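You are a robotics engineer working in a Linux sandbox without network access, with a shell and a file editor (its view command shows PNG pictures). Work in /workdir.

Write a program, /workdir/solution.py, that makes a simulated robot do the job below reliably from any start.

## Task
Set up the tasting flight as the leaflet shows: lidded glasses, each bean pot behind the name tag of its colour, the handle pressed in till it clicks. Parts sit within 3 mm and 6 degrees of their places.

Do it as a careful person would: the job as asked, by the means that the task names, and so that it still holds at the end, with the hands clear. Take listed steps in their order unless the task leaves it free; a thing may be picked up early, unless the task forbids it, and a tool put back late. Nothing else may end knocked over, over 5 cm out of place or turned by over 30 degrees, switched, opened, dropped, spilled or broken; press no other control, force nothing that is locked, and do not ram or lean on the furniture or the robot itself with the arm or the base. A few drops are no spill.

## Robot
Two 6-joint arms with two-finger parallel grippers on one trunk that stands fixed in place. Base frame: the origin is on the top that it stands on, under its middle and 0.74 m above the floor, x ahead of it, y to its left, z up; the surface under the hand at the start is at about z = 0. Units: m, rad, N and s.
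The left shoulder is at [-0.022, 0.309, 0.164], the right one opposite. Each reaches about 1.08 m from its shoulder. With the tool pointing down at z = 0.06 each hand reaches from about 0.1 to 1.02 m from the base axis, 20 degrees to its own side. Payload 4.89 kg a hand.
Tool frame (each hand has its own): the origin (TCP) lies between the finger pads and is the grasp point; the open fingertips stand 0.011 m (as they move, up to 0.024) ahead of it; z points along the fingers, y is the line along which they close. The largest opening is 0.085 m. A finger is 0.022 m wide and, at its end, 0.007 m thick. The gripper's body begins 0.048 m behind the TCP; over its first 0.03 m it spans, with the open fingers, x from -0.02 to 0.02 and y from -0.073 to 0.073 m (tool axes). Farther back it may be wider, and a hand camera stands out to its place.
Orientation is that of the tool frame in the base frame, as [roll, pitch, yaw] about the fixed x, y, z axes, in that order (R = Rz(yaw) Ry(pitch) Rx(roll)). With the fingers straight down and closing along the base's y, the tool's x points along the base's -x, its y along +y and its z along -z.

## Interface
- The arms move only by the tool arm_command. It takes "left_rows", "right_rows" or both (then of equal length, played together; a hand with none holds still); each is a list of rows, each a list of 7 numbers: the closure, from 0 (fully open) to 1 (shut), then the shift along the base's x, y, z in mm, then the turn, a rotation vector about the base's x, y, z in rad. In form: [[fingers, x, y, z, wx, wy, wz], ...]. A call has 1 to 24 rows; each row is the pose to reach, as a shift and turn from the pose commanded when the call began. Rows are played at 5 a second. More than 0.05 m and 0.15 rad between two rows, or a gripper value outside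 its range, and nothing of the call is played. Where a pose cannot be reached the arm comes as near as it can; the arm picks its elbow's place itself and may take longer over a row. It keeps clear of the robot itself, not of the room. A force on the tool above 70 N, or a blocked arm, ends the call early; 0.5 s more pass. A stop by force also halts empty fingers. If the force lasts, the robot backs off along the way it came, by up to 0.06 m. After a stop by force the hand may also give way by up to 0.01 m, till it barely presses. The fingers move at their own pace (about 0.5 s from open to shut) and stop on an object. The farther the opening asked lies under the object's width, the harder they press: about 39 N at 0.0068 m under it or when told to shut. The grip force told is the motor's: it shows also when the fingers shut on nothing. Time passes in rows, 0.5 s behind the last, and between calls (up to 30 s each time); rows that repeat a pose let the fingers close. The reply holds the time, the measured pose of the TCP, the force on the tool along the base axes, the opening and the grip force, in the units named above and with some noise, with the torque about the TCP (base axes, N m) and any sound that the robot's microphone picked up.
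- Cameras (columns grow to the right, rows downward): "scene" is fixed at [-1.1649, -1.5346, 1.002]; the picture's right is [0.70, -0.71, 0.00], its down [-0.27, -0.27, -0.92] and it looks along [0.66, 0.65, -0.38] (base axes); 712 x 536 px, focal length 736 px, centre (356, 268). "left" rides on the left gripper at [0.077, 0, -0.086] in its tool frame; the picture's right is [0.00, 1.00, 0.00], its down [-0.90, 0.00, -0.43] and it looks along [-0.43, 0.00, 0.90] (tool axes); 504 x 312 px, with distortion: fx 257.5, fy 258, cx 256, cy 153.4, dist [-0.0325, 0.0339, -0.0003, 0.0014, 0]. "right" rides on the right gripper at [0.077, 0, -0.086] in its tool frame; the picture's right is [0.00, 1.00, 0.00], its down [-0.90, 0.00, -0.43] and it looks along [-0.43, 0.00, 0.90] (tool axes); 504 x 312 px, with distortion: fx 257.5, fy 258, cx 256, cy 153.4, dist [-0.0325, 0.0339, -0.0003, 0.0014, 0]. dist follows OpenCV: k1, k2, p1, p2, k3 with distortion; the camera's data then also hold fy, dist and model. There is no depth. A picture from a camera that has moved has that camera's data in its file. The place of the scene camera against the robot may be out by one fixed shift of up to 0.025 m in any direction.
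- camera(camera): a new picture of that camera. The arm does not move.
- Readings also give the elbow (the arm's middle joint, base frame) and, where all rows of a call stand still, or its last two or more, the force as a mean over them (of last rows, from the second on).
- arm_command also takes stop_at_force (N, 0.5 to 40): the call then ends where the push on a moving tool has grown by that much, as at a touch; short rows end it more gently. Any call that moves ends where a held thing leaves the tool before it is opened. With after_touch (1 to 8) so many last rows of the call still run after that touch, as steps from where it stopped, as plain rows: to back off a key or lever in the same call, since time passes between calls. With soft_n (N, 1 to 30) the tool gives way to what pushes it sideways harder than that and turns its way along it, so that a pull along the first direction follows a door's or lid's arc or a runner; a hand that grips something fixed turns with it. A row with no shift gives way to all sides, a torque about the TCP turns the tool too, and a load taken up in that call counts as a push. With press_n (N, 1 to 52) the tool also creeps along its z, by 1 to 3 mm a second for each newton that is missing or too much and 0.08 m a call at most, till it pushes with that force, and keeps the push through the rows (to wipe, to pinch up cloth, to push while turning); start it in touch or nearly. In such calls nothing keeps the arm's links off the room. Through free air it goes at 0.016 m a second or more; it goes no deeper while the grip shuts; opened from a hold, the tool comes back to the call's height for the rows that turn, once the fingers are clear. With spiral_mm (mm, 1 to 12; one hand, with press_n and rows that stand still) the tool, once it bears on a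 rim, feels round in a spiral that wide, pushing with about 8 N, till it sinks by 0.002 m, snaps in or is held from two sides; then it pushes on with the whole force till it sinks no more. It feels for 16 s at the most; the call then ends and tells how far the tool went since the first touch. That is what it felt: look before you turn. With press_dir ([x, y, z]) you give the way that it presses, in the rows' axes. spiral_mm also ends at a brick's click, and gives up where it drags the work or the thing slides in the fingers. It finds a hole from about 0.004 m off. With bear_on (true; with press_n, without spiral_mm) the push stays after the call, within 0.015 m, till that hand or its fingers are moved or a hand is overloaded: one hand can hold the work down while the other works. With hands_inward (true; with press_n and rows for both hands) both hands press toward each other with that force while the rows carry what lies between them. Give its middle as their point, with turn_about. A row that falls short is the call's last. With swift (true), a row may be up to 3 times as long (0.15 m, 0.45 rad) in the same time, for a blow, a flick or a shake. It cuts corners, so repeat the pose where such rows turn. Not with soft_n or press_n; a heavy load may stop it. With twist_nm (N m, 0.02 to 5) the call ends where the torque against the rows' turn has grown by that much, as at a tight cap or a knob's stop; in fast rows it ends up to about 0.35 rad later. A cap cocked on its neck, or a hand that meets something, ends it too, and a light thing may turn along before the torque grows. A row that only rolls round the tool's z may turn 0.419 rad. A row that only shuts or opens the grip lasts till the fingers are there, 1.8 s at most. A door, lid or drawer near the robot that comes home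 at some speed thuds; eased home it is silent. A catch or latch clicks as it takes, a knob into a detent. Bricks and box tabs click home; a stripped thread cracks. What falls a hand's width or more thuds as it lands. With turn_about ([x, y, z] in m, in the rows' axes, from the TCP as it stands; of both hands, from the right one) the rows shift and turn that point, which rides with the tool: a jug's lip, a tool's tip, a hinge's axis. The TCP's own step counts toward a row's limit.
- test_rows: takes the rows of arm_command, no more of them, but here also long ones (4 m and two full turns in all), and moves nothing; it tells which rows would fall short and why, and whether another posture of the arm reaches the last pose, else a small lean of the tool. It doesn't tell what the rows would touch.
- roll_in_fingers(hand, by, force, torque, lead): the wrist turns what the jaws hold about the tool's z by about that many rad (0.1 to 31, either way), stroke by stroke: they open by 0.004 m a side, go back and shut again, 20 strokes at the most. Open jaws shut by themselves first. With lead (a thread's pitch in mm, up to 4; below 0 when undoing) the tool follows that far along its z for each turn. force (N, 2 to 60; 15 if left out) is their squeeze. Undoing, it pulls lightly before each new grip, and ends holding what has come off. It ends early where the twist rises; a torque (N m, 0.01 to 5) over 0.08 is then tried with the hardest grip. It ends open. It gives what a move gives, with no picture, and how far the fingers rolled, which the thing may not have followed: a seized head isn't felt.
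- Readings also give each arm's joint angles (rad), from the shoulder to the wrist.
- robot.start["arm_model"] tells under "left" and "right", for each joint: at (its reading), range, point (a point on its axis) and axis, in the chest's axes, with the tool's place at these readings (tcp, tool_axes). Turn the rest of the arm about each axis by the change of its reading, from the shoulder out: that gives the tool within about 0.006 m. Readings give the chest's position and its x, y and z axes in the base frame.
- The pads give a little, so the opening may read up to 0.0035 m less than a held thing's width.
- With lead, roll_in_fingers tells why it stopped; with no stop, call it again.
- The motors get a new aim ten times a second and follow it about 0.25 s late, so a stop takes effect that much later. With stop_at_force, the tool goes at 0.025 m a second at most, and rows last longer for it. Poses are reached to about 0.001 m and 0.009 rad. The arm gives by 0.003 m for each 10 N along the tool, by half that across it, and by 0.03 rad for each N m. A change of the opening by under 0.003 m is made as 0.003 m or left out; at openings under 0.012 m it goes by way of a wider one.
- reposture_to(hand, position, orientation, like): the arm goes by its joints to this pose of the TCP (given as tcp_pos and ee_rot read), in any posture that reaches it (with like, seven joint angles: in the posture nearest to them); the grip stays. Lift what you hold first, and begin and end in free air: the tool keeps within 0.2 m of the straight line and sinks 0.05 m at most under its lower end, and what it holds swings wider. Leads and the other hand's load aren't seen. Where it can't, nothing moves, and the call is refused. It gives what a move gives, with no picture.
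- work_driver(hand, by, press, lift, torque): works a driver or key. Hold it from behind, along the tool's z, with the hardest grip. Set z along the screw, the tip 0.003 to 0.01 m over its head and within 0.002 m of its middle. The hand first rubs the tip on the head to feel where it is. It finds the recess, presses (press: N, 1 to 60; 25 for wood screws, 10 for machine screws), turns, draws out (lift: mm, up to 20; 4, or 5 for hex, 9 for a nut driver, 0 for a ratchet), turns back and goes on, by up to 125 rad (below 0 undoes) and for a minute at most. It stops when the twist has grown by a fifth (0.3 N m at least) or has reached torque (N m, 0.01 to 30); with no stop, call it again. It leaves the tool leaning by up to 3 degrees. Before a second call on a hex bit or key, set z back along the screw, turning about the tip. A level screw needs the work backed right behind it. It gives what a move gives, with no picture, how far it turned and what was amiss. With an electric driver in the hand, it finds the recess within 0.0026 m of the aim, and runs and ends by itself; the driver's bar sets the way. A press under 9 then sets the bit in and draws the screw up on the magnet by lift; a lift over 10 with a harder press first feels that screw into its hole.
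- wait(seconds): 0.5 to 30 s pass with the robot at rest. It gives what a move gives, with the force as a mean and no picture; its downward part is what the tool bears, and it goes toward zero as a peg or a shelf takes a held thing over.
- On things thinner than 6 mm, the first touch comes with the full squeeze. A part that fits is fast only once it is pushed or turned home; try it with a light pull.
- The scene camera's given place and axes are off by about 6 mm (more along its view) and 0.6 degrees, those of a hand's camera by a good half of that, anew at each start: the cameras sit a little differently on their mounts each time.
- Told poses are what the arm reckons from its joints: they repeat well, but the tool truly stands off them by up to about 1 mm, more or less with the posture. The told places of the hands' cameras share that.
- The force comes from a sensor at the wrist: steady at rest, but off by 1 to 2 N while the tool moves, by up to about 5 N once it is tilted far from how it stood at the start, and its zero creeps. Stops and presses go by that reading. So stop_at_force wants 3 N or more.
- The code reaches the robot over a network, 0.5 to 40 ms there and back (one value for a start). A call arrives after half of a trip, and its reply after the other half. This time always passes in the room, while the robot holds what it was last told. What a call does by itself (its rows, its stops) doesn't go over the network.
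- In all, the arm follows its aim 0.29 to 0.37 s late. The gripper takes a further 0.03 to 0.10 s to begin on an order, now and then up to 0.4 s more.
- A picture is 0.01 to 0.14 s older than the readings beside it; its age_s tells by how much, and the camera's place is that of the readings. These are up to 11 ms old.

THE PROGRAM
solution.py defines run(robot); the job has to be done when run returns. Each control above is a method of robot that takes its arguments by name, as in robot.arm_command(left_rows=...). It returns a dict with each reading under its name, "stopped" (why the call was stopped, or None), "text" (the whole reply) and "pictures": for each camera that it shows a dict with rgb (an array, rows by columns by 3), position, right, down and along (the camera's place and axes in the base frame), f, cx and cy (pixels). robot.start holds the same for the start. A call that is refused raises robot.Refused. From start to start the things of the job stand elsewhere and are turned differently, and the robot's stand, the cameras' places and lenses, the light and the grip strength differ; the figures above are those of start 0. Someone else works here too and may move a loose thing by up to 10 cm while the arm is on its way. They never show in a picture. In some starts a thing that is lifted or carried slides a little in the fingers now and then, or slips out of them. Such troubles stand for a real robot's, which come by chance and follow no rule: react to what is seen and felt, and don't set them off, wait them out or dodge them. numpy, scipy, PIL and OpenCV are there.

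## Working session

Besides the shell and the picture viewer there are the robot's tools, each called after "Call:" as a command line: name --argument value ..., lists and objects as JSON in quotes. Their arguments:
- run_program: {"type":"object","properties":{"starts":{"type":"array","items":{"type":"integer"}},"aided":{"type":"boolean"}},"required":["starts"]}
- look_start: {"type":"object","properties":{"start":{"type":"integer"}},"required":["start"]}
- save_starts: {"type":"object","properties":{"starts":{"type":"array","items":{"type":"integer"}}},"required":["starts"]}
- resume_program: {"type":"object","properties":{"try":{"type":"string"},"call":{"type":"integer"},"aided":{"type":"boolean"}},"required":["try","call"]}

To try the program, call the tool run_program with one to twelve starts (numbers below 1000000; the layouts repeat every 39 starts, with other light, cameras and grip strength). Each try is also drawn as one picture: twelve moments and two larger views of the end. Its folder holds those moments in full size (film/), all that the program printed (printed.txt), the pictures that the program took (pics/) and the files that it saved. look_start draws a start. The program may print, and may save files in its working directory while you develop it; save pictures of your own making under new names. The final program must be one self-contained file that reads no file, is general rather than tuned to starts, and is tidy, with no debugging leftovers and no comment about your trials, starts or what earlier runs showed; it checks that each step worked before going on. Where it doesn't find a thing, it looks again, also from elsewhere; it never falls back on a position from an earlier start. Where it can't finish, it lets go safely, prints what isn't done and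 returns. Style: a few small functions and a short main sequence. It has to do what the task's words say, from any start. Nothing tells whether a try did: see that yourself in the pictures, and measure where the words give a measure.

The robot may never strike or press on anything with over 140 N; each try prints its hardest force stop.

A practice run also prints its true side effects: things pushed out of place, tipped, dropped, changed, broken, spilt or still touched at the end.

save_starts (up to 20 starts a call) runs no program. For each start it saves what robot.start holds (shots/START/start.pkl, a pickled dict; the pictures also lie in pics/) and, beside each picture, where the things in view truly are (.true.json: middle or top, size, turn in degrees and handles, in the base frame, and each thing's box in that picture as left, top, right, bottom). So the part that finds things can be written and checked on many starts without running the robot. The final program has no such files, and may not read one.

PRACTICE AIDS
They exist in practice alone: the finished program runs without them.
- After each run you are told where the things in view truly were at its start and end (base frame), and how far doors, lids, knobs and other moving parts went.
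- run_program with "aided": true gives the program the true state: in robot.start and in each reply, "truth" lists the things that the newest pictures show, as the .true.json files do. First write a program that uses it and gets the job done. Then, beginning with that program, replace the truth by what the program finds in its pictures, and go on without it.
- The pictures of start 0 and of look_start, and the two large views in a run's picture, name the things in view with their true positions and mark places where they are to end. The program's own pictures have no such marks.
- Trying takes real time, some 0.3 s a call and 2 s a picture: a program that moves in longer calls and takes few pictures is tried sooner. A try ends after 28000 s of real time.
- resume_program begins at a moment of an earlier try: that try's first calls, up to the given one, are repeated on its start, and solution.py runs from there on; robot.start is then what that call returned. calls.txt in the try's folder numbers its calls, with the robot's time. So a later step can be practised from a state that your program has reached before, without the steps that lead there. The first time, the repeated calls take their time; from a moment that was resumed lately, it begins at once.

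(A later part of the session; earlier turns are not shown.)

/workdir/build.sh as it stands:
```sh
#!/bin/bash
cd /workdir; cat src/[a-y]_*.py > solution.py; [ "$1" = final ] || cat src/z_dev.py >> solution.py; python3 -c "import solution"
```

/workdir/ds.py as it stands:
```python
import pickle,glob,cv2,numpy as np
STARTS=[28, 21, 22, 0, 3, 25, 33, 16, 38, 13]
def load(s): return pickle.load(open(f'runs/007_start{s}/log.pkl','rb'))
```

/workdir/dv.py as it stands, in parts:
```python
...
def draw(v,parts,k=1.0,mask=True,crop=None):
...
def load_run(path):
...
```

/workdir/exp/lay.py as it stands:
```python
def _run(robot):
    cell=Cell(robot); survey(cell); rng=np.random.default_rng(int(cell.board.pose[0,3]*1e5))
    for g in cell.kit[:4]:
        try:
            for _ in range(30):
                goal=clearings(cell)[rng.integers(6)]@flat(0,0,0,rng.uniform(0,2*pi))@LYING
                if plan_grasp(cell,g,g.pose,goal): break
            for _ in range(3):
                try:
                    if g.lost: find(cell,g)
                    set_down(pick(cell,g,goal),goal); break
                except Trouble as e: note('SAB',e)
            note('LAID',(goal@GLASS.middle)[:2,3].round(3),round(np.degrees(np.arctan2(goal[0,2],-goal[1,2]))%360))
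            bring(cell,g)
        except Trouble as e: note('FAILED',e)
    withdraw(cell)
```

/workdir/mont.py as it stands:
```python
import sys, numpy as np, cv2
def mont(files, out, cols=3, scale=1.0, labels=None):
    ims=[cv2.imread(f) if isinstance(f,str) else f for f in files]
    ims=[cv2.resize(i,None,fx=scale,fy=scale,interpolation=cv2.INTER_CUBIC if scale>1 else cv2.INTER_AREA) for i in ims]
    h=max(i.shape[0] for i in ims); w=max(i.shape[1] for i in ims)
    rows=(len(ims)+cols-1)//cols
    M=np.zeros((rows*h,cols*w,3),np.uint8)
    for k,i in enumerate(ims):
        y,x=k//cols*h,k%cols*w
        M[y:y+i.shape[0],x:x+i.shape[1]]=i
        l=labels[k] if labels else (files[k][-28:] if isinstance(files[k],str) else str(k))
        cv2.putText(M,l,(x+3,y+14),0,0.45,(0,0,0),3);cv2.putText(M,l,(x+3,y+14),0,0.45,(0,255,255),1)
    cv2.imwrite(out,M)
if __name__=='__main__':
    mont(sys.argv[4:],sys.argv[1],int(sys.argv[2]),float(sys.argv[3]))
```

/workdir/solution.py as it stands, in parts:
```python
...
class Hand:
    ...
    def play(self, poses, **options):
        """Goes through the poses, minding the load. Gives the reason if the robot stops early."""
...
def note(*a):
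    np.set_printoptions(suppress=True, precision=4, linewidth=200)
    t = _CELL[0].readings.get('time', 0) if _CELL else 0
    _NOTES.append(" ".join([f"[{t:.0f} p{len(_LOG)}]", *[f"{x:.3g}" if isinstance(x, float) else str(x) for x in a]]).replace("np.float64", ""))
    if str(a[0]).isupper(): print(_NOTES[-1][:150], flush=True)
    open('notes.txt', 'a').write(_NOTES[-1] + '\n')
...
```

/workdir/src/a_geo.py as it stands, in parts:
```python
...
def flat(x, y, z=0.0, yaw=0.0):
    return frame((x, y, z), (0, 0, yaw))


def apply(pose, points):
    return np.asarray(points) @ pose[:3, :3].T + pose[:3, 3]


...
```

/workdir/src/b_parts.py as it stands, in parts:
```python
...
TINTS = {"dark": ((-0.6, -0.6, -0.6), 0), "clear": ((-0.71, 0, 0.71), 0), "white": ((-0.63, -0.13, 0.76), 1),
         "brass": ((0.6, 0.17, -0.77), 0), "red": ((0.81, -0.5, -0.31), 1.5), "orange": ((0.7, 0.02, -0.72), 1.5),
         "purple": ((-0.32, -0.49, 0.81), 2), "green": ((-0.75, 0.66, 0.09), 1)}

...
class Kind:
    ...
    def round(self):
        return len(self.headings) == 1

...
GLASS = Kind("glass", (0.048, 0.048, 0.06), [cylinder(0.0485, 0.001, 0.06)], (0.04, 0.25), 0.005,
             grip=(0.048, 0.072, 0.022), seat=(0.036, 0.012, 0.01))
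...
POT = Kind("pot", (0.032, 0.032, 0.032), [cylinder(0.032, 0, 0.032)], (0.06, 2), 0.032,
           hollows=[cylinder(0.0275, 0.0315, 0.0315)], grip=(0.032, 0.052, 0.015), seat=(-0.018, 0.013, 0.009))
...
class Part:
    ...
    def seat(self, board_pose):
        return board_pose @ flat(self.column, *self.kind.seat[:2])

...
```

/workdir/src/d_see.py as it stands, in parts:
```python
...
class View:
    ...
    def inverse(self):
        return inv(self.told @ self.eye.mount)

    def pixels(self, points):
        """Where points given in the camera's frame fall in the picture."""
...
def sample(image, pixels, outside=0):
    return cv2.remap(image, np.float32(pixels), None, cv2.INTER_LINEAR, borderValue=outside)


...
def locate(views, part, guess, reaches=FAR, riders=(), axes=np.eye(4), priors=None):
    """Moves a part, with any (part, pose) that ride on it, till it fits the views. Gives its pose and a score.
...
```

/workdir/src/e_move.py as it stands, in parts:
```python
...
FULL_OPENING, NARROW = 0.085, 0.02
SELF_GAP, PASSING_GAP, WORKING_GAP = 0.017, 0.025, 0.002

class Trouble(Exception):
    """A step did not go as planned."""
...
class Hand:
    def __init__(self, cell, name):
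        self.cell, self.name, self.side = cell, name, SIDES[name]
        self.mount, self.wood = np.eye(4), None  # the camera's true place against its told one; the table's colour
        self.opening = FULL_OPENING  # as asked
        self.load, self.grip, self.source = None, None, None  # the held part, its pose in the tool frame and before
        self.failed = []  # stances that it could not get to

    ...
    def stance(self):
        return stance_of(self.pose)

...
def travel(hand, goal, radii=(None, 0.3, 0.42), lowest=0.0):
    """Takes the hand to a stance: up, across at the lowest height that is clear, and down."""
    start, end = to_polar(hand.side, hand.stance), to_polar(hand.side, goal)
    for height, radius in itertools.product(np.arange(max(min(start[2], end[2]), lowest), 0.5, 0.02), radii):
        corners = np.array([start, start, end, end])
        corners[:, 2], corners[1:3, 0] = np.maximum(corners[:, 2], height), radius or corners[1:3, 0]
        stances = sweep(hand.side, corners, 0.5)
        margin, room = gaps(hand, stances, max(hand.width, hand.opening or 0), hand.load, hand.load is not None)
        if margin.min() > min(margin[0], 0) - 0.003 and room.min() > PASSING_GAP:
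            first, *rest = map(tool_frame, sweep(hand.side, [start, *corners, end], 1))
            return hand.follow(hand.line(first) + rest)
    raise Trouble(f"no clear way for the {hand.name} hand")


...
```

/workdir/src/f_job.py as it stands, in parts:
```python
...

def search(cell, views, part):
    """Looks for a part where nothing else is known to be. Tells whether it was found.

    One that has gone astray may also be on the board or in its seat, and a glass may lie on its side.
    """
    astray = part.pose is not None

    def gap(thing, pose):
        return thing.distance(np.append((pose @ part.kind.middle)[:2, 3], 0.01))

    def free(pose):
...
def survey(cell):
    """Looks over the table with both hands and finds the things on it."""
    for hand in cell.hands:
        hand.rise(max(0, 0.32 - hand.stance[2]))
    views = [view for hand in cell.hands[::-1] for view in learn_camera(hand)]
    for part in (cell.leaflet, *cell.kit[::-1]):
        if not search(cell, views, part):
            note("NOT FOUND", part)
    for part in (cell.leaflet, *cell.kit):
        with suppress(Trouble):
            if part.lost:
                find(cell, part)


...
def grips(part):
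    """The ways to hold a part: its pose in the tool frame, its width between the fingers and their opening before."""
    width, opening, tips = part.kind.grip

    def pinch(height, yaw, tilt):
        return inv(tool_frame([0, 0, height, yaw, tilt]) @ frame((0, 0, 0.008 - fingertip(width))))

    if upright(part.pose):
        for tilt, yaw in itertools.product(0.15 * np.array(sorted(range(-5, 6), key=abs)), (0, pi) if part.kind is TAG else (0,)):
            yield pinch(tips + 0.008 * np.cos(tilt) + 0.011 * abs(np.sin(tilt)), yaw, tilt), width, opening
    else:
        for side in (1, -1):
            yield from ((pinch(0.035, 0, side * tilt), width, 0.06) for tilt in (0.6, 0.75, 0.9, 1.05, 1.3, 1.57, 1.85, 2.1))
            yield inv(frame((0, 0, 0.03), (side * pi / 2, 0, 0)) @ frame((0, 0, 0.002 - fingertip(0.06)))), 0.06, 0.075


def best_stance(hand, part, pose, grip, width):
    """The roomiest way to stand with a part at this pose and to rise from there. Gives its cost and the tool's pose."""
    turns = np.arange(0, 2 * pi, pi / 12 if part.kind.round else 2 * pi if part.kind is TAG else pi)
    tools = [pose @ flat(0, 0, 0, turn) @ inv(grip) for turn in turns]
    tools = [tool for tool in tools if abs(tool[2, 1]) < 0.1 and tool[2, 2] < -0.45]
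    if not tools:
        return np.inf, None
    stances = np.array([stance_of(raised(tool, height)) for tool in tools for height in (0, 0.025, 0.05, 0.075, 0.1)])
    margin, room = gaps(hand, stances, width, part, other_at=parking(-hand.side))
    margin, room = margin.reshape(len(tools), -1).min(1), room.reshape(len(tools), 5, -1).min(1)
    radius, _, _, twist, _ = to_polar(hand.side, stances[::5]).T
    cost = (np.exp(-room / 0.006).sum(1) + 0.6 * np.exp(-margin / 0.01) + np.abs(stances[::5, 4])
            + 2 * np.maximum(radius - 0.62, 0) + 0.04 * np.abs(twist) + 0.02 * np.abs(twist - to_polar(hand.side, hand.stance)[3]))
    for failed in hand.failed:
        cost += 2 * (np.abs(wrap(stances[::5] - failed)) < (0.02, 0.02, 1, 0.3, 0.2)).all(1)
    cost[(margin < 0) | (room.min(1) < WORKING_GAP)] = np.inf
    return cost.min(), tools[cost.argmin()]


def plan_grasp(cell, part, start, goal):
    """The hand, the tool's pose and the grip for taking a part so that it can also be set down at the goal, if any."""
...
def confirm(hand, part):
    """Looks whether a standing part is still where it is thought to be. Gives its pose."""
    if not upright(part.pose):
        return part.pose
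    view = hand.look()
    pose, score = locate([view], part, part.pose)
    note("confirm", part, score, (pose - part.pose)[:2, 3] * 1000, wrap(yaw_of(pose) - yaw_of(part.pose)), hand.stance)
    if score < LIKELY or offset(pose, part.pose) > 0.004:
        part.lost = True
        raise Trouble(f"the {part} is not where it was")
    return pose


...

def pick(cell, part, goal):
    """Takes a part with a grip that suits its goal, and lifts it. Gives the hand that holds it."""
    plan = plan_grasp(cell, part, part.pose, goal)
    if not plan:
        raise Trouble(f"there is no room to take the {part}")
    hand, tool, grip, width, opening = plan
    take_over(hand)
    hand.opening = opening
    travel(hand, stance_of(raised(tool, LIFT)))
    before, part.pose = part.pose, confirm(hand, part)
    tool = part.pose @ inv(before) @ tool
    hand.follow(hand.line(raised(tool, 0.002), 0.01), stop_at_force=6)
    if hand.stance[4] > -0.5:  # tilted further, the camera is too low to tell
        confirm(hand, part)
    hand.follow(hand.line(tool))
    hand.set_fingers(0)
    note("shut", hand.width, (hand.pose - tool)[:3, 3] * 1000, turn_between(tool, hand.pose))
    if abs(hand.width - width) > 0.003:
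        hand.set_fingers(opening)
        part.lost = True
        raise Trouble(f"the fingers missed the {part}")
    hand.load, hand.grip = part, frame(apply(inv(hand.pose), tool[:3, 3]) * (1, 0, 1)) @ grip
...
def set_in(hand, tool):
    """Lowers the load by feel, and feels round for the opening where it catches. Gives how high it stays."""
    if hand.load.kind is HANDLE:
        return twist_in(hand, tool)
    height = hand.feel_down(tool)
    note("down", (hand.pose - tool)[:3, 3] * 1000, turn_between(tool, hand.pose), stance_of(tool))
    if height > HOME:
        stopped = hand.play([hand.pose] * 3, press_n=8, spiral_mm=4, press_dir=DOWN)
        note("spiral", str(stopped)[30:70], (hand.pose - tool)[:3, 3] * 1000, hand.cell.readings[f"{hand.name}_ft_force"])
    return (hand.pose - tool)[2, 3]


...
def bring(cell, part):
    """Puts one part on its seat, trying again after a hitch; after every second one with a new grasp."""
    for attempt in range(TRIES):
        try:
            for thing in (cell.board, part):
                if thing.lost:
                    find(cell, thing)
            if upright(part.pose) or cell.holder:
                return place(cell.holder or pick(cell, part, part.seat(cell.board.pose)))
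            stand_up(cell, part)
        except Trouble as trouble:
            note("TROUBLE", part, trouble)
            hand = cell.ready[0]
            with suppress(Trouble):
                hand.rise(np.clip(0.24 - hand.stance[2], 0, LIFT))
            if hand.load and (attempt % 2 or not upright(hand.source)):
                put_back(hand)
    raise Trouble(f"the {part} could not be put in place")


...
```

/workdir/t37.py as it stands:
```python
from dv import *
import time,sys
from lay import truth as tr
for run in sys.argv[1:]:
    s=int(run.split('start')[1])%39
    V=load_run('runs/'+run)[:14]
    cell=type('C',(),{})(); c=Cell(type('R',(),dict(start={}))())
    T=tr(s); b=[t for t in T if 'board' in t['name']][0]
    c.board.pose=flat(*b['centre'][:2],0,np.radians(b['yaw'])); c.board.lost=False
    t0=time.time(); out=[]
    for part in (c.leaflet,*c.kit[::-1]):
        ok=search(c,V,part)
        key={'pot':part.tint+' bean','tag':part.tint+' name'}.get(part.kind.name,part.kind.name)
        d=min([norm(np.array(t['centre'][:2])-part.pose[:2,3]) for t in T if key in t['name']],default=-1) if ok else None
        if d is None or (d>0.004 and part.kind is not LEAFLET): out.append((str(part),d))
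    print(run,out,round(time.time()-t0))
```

Call:
run_program --starts '[52]' --aided true

```text
start 52: the program ran to its end; ended at 33 s after 186 calls; force stops 0; side effects: none; picture: runs/019_start52/film.png
truly, at the start (base frame, m): flight board middle [0.261, -0.106, 0.011], turned 68.0 degrees; tasting glass middle [0.155, 0.133, 0.03], turned -116.0 degrees; aroma lid middle [0.36, 0.141, 0.014], turned -71.0 degrees; red bean pot middle [0.334, -0.364, 0.016], turned -144.0 degrees; red name tag middle [0.399, -0.434, 0.023], turned -88.0 degrees; tasting glass middle [0.117, 0.239, 0.03], turned -80.0 degrees; aroma lid middle [0.35, 0.263, 0.014], turned -71.0 degrees; orange bean pot middle [0.155, -0.358, 0.016], turned -26.0 degrees; orange name tag middle [0.454, -0.432, 0.023], turned -88.0 degrees; tasting glass middle [0.285, 0.143, 0.03], turned -96.0 degrees; aroma lid middle [0.507, 0.075, 0.014], turned -70.0 degrees; purple bean pot middle [0.325, -0.443, 0.016], turned 108.0 degrees; purple name tag middle [0.396, -0.37, 0.023], turned -88.0 degrees; tasting glass middle [0.238, 0.274, 0.03], turned -96.0 degrees; aroma lid middle [0.457, 0.283, 0.014], turned -60.0 degrees; green bean pot middle [0.203, -0.478, 0.016], turned 45.0 degrees
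truly, at the end (base frame, m): flight board middle [0.261, -0.106, 0.011], turned 68.0 degrees; tasting glass middle [0.155, 0.133, 0.03], turned -116.0 degrees; aroma lid middle [0.36, 0.141, 0.014], turned -71.0 degrees; red bean pot middle [0.334, -0.364, 0.016], turned -144.0 degrees; red name tag middle [0.399, -0.434, 0.023], turned -88.0 degrees; tasting glass middle [0.117, 0.239, 0.03], turned -80.0 degrees; aroma lid middle [0.35, 0.263, 0.014], turned -71.0 degrees; orange bean pot middle [0.155, -0.358, 0.016], turned -26.0 degrees; orange name tag middle [0.454, -0.432, 0.023], turned -88.0 degrees; tasting glass middle [0.285, 0.143, 0.03], turned -96.0 degrees; aroma lid middle [0.507, 0.075, 0.014], turned -70.0 degrees; purple bean pot middle [0.325, -0.443, 0.016], turned 108.0 degrees; purple name tag middle [0.396, -0.37, 0.023], turned -88.0 degrees; tasting glass middle [0.238, 0.274, 0.03], turned -96.0 degrees; aroma lid middle [0.457, 0.283, 0.014], turned -60.0 degrees; green bean pot middle [0.203, -0.478, 0.016], turned 45.0 degrees
-0.75 0.26 4x 1x -3x -6x -10x -14x -18x -22x -26x -29x -33x
-0.75 0.52 13. 9. 5. 1. -2. -6x -10x -14x -18x -22x -25x
-0.75 0.78 9. 5. 1. -3x -7x -11x -15x -18x -22x -26x -30x
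-0.6 0.26 -2x -5x -8x -11x -14x -17x -19x -23x -27x -31x -35x
-0.6 0.52 12. 8. 4x 0x -4x -8x -11x -15x -19x -22x -26x
-0.6 0.78 8. 4. 0x -3x -7x -11x -15x -19x -23x -26x -30x
0.6 -2.62 -5. -9. -13x -17x -21x -25x -29x -33x -37x -41x -45x
0.6 -2.36 -5. -9. -13. -17x -21x -25x -29x -33x -37x -41x -45x
0.6 -1.96 -4x -8x -12x -16x -20x -24x -28x -32x -36x -40x -44x
0.75 -2.88 4x 1x -3x -6x -10x -14x -18x -22x -26x -29x -33x
0.75 -2.62 13. 9. 5. 1. -2. -6x -10x -14x -18x -21x -25x
0.75 -2.36 9. 5. 1. -3x -7x -11x -15x -18x -22x -26x -30x
0.9 -2.88 6. 2. -2x -6x -10x -14x -17x -21x -25x -29x -33x
0.9 -2.62 14. 10. 6. 2. -2. -6x -10x -13x -17x -21x -25x
0.9 -2.36 9. 5. 1. -2x -6x -10x -14x -18x -22x -25x -29x
right hand would fall short: row 1, 2, 3, 4, 5, 6, 7 (row 1: the arm would meet the robot's body; short by 0.018 m and 0.052 rad; no clear posture reaches the last pose from here)
left 17 real 62 cpu 1 sim 32.6
```

```bash
cd /workdir && grep -B3 -A2 "TROUBLE glass" runs/018_start35/notes.txt runs/018_start37/notes.txt runs/018_start31/notes.txt | cut -d/ -f2- | cut -c1-170; ls runs/018_start35 runs/018_start35/film; python3 -c "
import cv2;print(cv2.imread('runs/018_start35/film.png').shape)"
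```

```text
018_start35/notes.txt-[134 p20] board 0.937 [-0.1845 -0.0317] -0.0019
018_start35/notes.txt-[134 p20] check glass 0.957 [-0.1382  0.1763]
018_start35/notes.txt-[139 p21] confirm glass 0 [0. 0.] 0 [ 0.2322  0.5218  0.1255 -3.1369  0.299 ]
018_start35/notes.txt:[139 p21] TROUBLE glass the glass is not where it was
018_start35/notes.txt-[152 p24] tipped 0.409 0.323 5 1.9251328 [0.277  0.5505 0.    ]
018_start35/notes.txt-[152 p24] tipped 0.153 0.123 115 0.50757486 [0.075 0.571 0.   ]
--
018_start37/notes.txt-[73 p14] search glass 0.717 [0.1775 0.2478 0.03  ] [(0.13), (0.14), (0.28), (0.29), (0.32), (0.72)]
018_start37/notes.txt-[114 p15] confirm glass 0.905 [ 0.4782 -1.1071] 0 [ 0.177   0.2482  0.1236 -1.833  -0.004 ]
018_start37/notes.txt-[118 p16] confirm glass 0 [0. 0.] 0 [ 0.1791  0.2465  0.0461 -1.833   0.002 ]
018_start37/notes.txt:[118 p16] TROUBLE glass the glass is not where it was
018_start37/notes.txt-[132 p19] tipped 0.299 0.281 200 1.5928081 [0.1565 0.322  0.    ]
018_start37/notes.txt-[132 p19] tipped 0.305 0.25 200 0.89623696 [0.1575 0.322  0.    ]
--
018_start31/notes.txt-[192 p32] confirm glass 0.915 [-0.1468  0.3252] 0 [ 0.1225  0.2914  0.047  -1.3072 -0.152 ]
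018_start31/notes.txt-[195 p32] shut 0.0472 [-0.0277 -0.4251  0.4153] [-0.0028  0.0029 -0.0045]
018_start31/notes.txt-[198 p33] load 0.886 [-0.9287  0.5774  0.    ] 0.875 [-0.8234  0.2378  0.322 ]
018_start31/notes.txt:[200 p33] TROUBLE glass the glass slipped out of the fingers
018_start31/notes.txt-[214 p36] tipped 0.76 0.723 265 0.9658964 [0.061  0.2765 0.    ]
018_start31/notes.txt-[214 p36] tipped 0.704 0.681 265 0.95851517 [0.06  0.277 0.   ]
runs/018_start35:
calls.txt
film
film.png
log.pkl
notes.txt
pics
printed.txt
solution.py

runs/018_start35/film:
00_0s.png
01_28s.png
02_58s.png
03_112s.png
04_143s.png
05_184s.png
06_231s.png
07_293s.png
08_366s.png
09_508s.png
10_647s.png
11_788s.png
(1000, 1280, 3)
```

View /workdir/runs/018_start66/film.png

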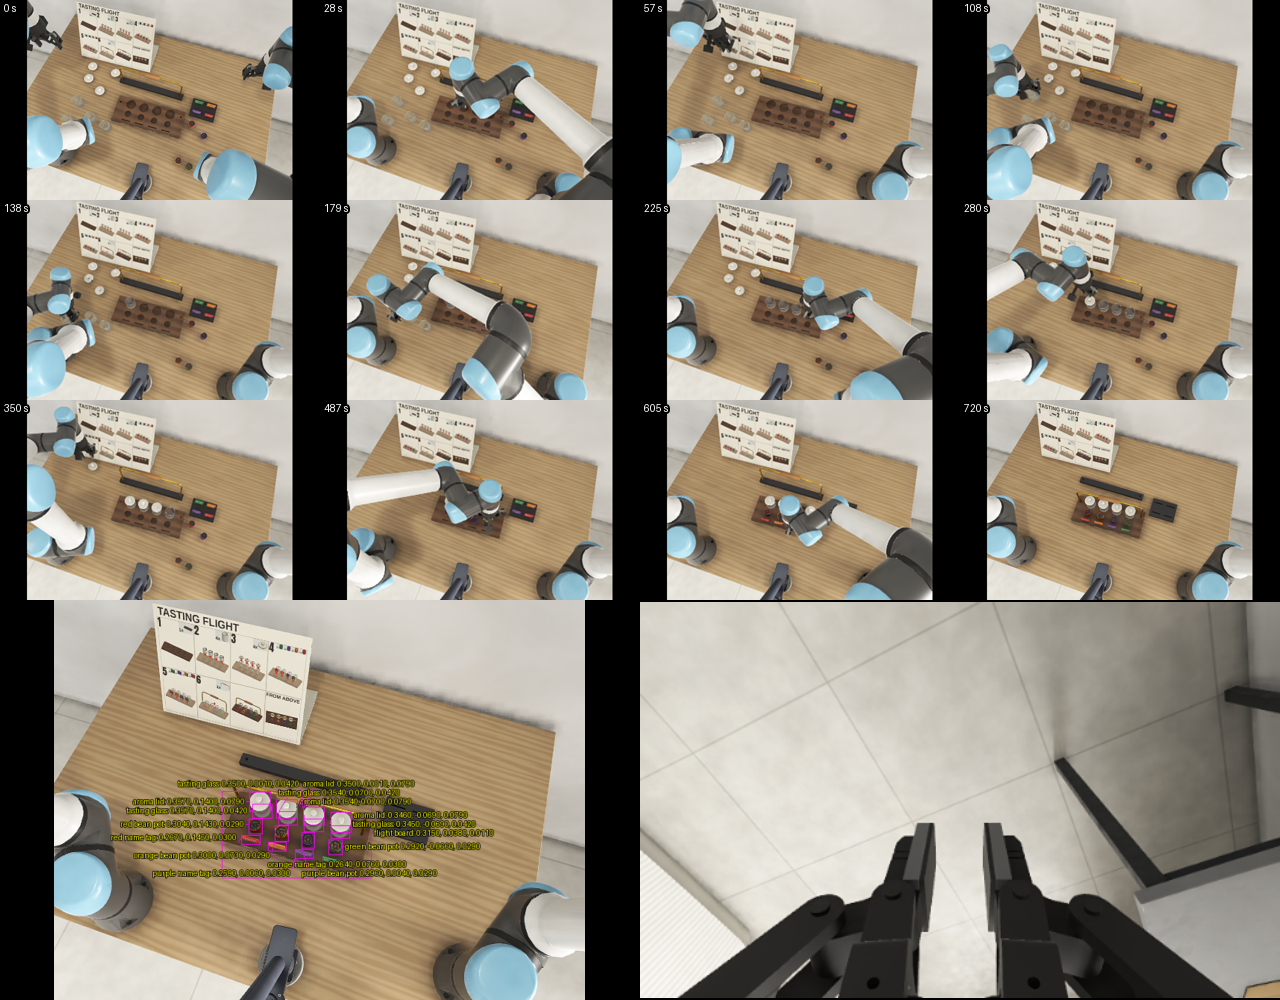

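```bash
cd /workdir && python3 - <<'E'
def sub(path, a, b):
    s = open(path).read(); assert s.count(a) == 1, (path, a, s.count(a)); open(path, 'w').write(s.replace(a, b))
M, J, P = 'src/e_move.py', 'src/f_job.py', 'src/b_parts.py'
sub(P, '"green": ((-0.75, 0.66, 0.09), 1)', '"green": ((-0.59, 0.78, -0.19), 0.5)')
sub(M, "SELF_GAP, PASSING_GAP, WORKING_GAP = 0.017, 0.025, 0.002", "SELF_GAP, PASSING_GAP, WORKING_GAP = 0.014, 0.025, 0.002")
sub(M, "if margin.min() > min(margin[0], 0) - 0.003 and", "if margin.min() > min(margin[0], margin[-1].clip(0), 0.003) - 0.003 and")
sub(J, "0.6 * np.exp(-margin / 0.01)", "0.8 * np.exp(-margin / 0.01) + np.exp(-margin / 0.003)")
sub(J, "sorted(range(-5, 6), key=abs)", "sorted(range(-6, 7), key=abs)")
sub(J, """        part.lost = True
        raise Trouble(f"the {part} is not where it was")""", """        part.lost = True
        hand.failed.append(hand.stance)
        raise Trouble(f"the {part} is not where it was")""")
sub(M, "# stances that it could not get to", "# stances that it could not get to or see from")
sub(J, """def pick(cell, part, goal):
    \"\"\"Takes a part with a grip that suits its goal, and lifts it. Gives the hand that holds it.\"\"\"
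    plan = plan_grasp(cell, part, part.pose, goal)
    if not plan:
""", """def pick(cell, part, goal, look_twice=False):
    \"\"\"Takes a part with a grip that suits its goal, and lifts it. Gives the hand that holds it.\"\"\"
    plan = plan_grasp(cell, part, part.pose, goal)
    if not plan:
        part.lost = True
""")
sub(J, "    if hand.stance[4] > -0.5:  # tilted further, the camera is too low to tell\n", "    if look_twice:\n")
sub(J, "pick(cell, part, part.seat(cell.board.pose)))", "pick(cell, part, part.seat(cell.board.pose), attempt % 2 == 0))")
E
./build.sh; cat > t44.py <<'E'
from dv import *
import sys
ims=[]
for run in sys.argv[1:]:
    V=load_run('runs/'+run); L=V[-1].P[1].pose; V=V[:14]
    u,w=np.meshgrid(np.linspace(-.21,.21,630),np.linspace(1,0,420))
    pts=apply(L,np.dstack([u,-0.0965+w*(0.038+0.0965),w*0.265]))
    best=max(V,key=lambda v:sample(v.free,v.pixels(apply(v.inverse(),pts[210::10,315::10]))).mean()/norm(v.told[:3,3]-L[:3,3]))
    im=cv2.remap(best.raw[...,::-1].copy(),np.float32(best.pixels(apply(best.inverse(),pts))),None,cv2.INTER_CUBIC); ims.append(im[190:])
mont(ims,'v/a.png',2,1.0)
E
python3 t44.py 018_start52 018_start66 018_start31 018_start37; (python3 fake.py 13 16 33 37 34 2 23 25 30 > /tmp/fake.txt 2>&1); cat /tmp/fake.txt
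```

```text
13 l l+0.15 - - l l l l r r+0.75 r+0.15 r-0.45 r(14,4) r(23,4) r(14,4) r(23,4) r 12.2 256
16 l+0.15 l+0.75 l l l l l l l l-0.30 l-0.15 l l(14,4) l(23,4) l(23,4) - - 11.5 209
33 l l l l r r r l r r+0.45 r+0.15 r+0.75 r(14,4) r(22,4) r(23,4) - - 11.7 244
37 l r r r r l l l r - r+0.30 r-0.60 r(14,4) r r(14,4) r(23,4) - 10.6 260
34 r r r r r r r l r - r r-0.45 r(14,4) r r(14,4) r(23,4) - 10.8 242
2 r r-0.30(3,15) r l+0.15 l l l l l l+0.15 l+0.15 l r(14,4) r(23,4) r(23,4) - - 11.5 250
23 l-0.45 l r - l l l l+0.15 l l-0.15 l-0.15 l r(14,4) r(22,4) r(14,4) r(23,4) - 11.0 264
25 l+0.45 l+0.45 l+0.15 l+0.15 l l l l l+0.15 l+0.15 r-0.15 r+0.15 r(14,4) r(23,4) r(23,4) - - 11.6 196
30 l+0.30 l+0.30 l l l-0.15 l l l r r-0.45 r-0.15 r r(14,4) r(23,4) r(23,4) - - 12.0 205
```

View /workdir/v/a.png

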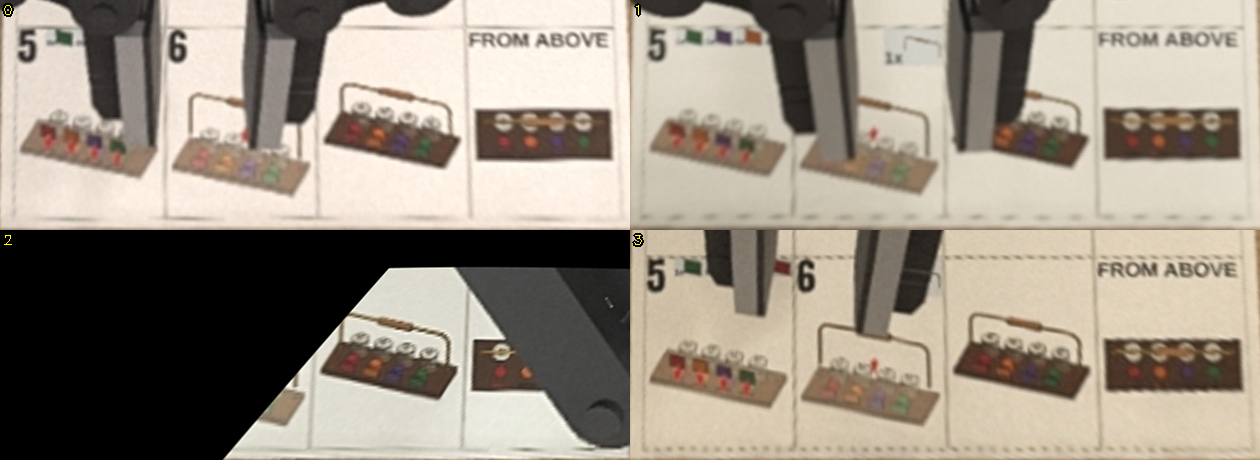

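```bash
cd /workdir && python3 - <<'E'
def sub(path, a, b):
    s = open(path).read(); assert s.count(a) == 1, (path, a, s.count(a)); open(path, 'w').write(s.replace(a, b))
J='src/f_job.py'
sub(J, "pi / 12 if part.kind.round", "pi / 24 if part.kind.round")
sub(J, """        if not search(cell, views, part):
            note("NOT FOUND", part)
""", """        search(cell, views, part)
        if part.lost: note("NOT FOUND", part)
""")
sub(J, "stopped = hand.play([hand.pose] * 3, press_n=8", "hand.play([hand.pose] * 3, press_n=8")
sub(J, 'str(stopped)[30:70]', 'str(hand.cell.readings["stopped"])[30:70]')
E
cat > build.sh <<'E'
#!/bin/bash
cd /workdir
if [ "$1" = final ]; then cat src/[a-y]_*.py | grep -v 'note("' > solution.py; else cat src/[a-z]_*.py > solution.py; fi
python3 -c "import solution"
E
./build.sh; python3 t37.py 018_start31 018_start34 018_start52 018_start37
```

```text
018_start31 [('green pot', None), ('glass', np.float64(0.09843708252835037))] 21
018_start34 [('glass', None)] 21
018_start52 [('glass', np.float64(0.13061198399932064)), ('glass', np.float64(0.11349667598241495))] 17
018_start37 [] 17
```

```bash
cd /workdir && cat > t45.py <<'E'
from dv import *
V=load_run('runs/018_start31')[:18]; p=Part(POT,'green'); true=flat(0.2293,-0.3555); ims=[]
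for t in (((-0.75, 0.66, 0.09), 1),TINTS['green']):
    TINTS['green']=t
    print(locate(V[:14],p,true)[1],locate(V[14:],p,true)[1],np.array([locate([v],p,true)[1] for v in V]).round(2))
p.pose=true
for v in V:
    q=apply(v.inverse(),true[:3,3]);u=v.pixels(q)
    if q[2]>0 and 0<u[0]<504 and 0<u[1]<312: ims.append(draw(v,[p],3,crop=(true[:3,3],120)))
V=load_run('runs/018_start34')[:14]; p=Part(GLASS,'clear'); true=flat(0.021,0.236); print(np.array([locate([v],p,true)[1] for v in V]).round(2)); p.pose=true
for v in V:
    q=apply(v.inverse(),true[:3,3]);u=v.pixels(q)
    if q[2]>0 and 0<u[0]<504 and 0<u[1]<312: ims.append(draw(v,[p],2,crop=(true[:3,3],120)))
mont(ims,'v/a.png',5,1)
E
python3 t45.py; grep "search glass" runs/018_start34/notes.txt | cut -c1-90 | tail -4
```

```text
0.4788983693797693 0.6445213518075683 [0.71 0.   0.14 0.65 0.   0.   0.   0.   0.   0.   0.   0.   0.   0.   0.71 0.   0.19 0.67]
0.5395957340492036 0.7050725073187868 [0.73 0.   0.17 0.63 0.   0.   0.   0.   0.   0.   0.   0.   0.   0.   0.71 0.   0.22 0.64]
[0.   0.   0.   0.37 0.   0.   0.   0.   0.   0.   0.75 0.26 0.   0.38]
[74 p14] search glass 0.741 [0.1198 0.2582 0.03  ] [(0.06), (0.23), (0.26), (0.31), (0.34)
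[74 p14] search glass 0.501 [0.0206 0.2368 0.03  ] [(0.34), (0.35), (0.37), (0.41), (0.42)
[122 p18] search glass 0.373 [ 0.7038 -0.3526  0.03  ] [(0.3), (0.3), (0.32), (0.32), (0.3
[146 p22] search glass 0.797 [0.0197 0.2368 0.03  ] [(0.0), (0.04), (0.08), (0.12), (0.2),
```

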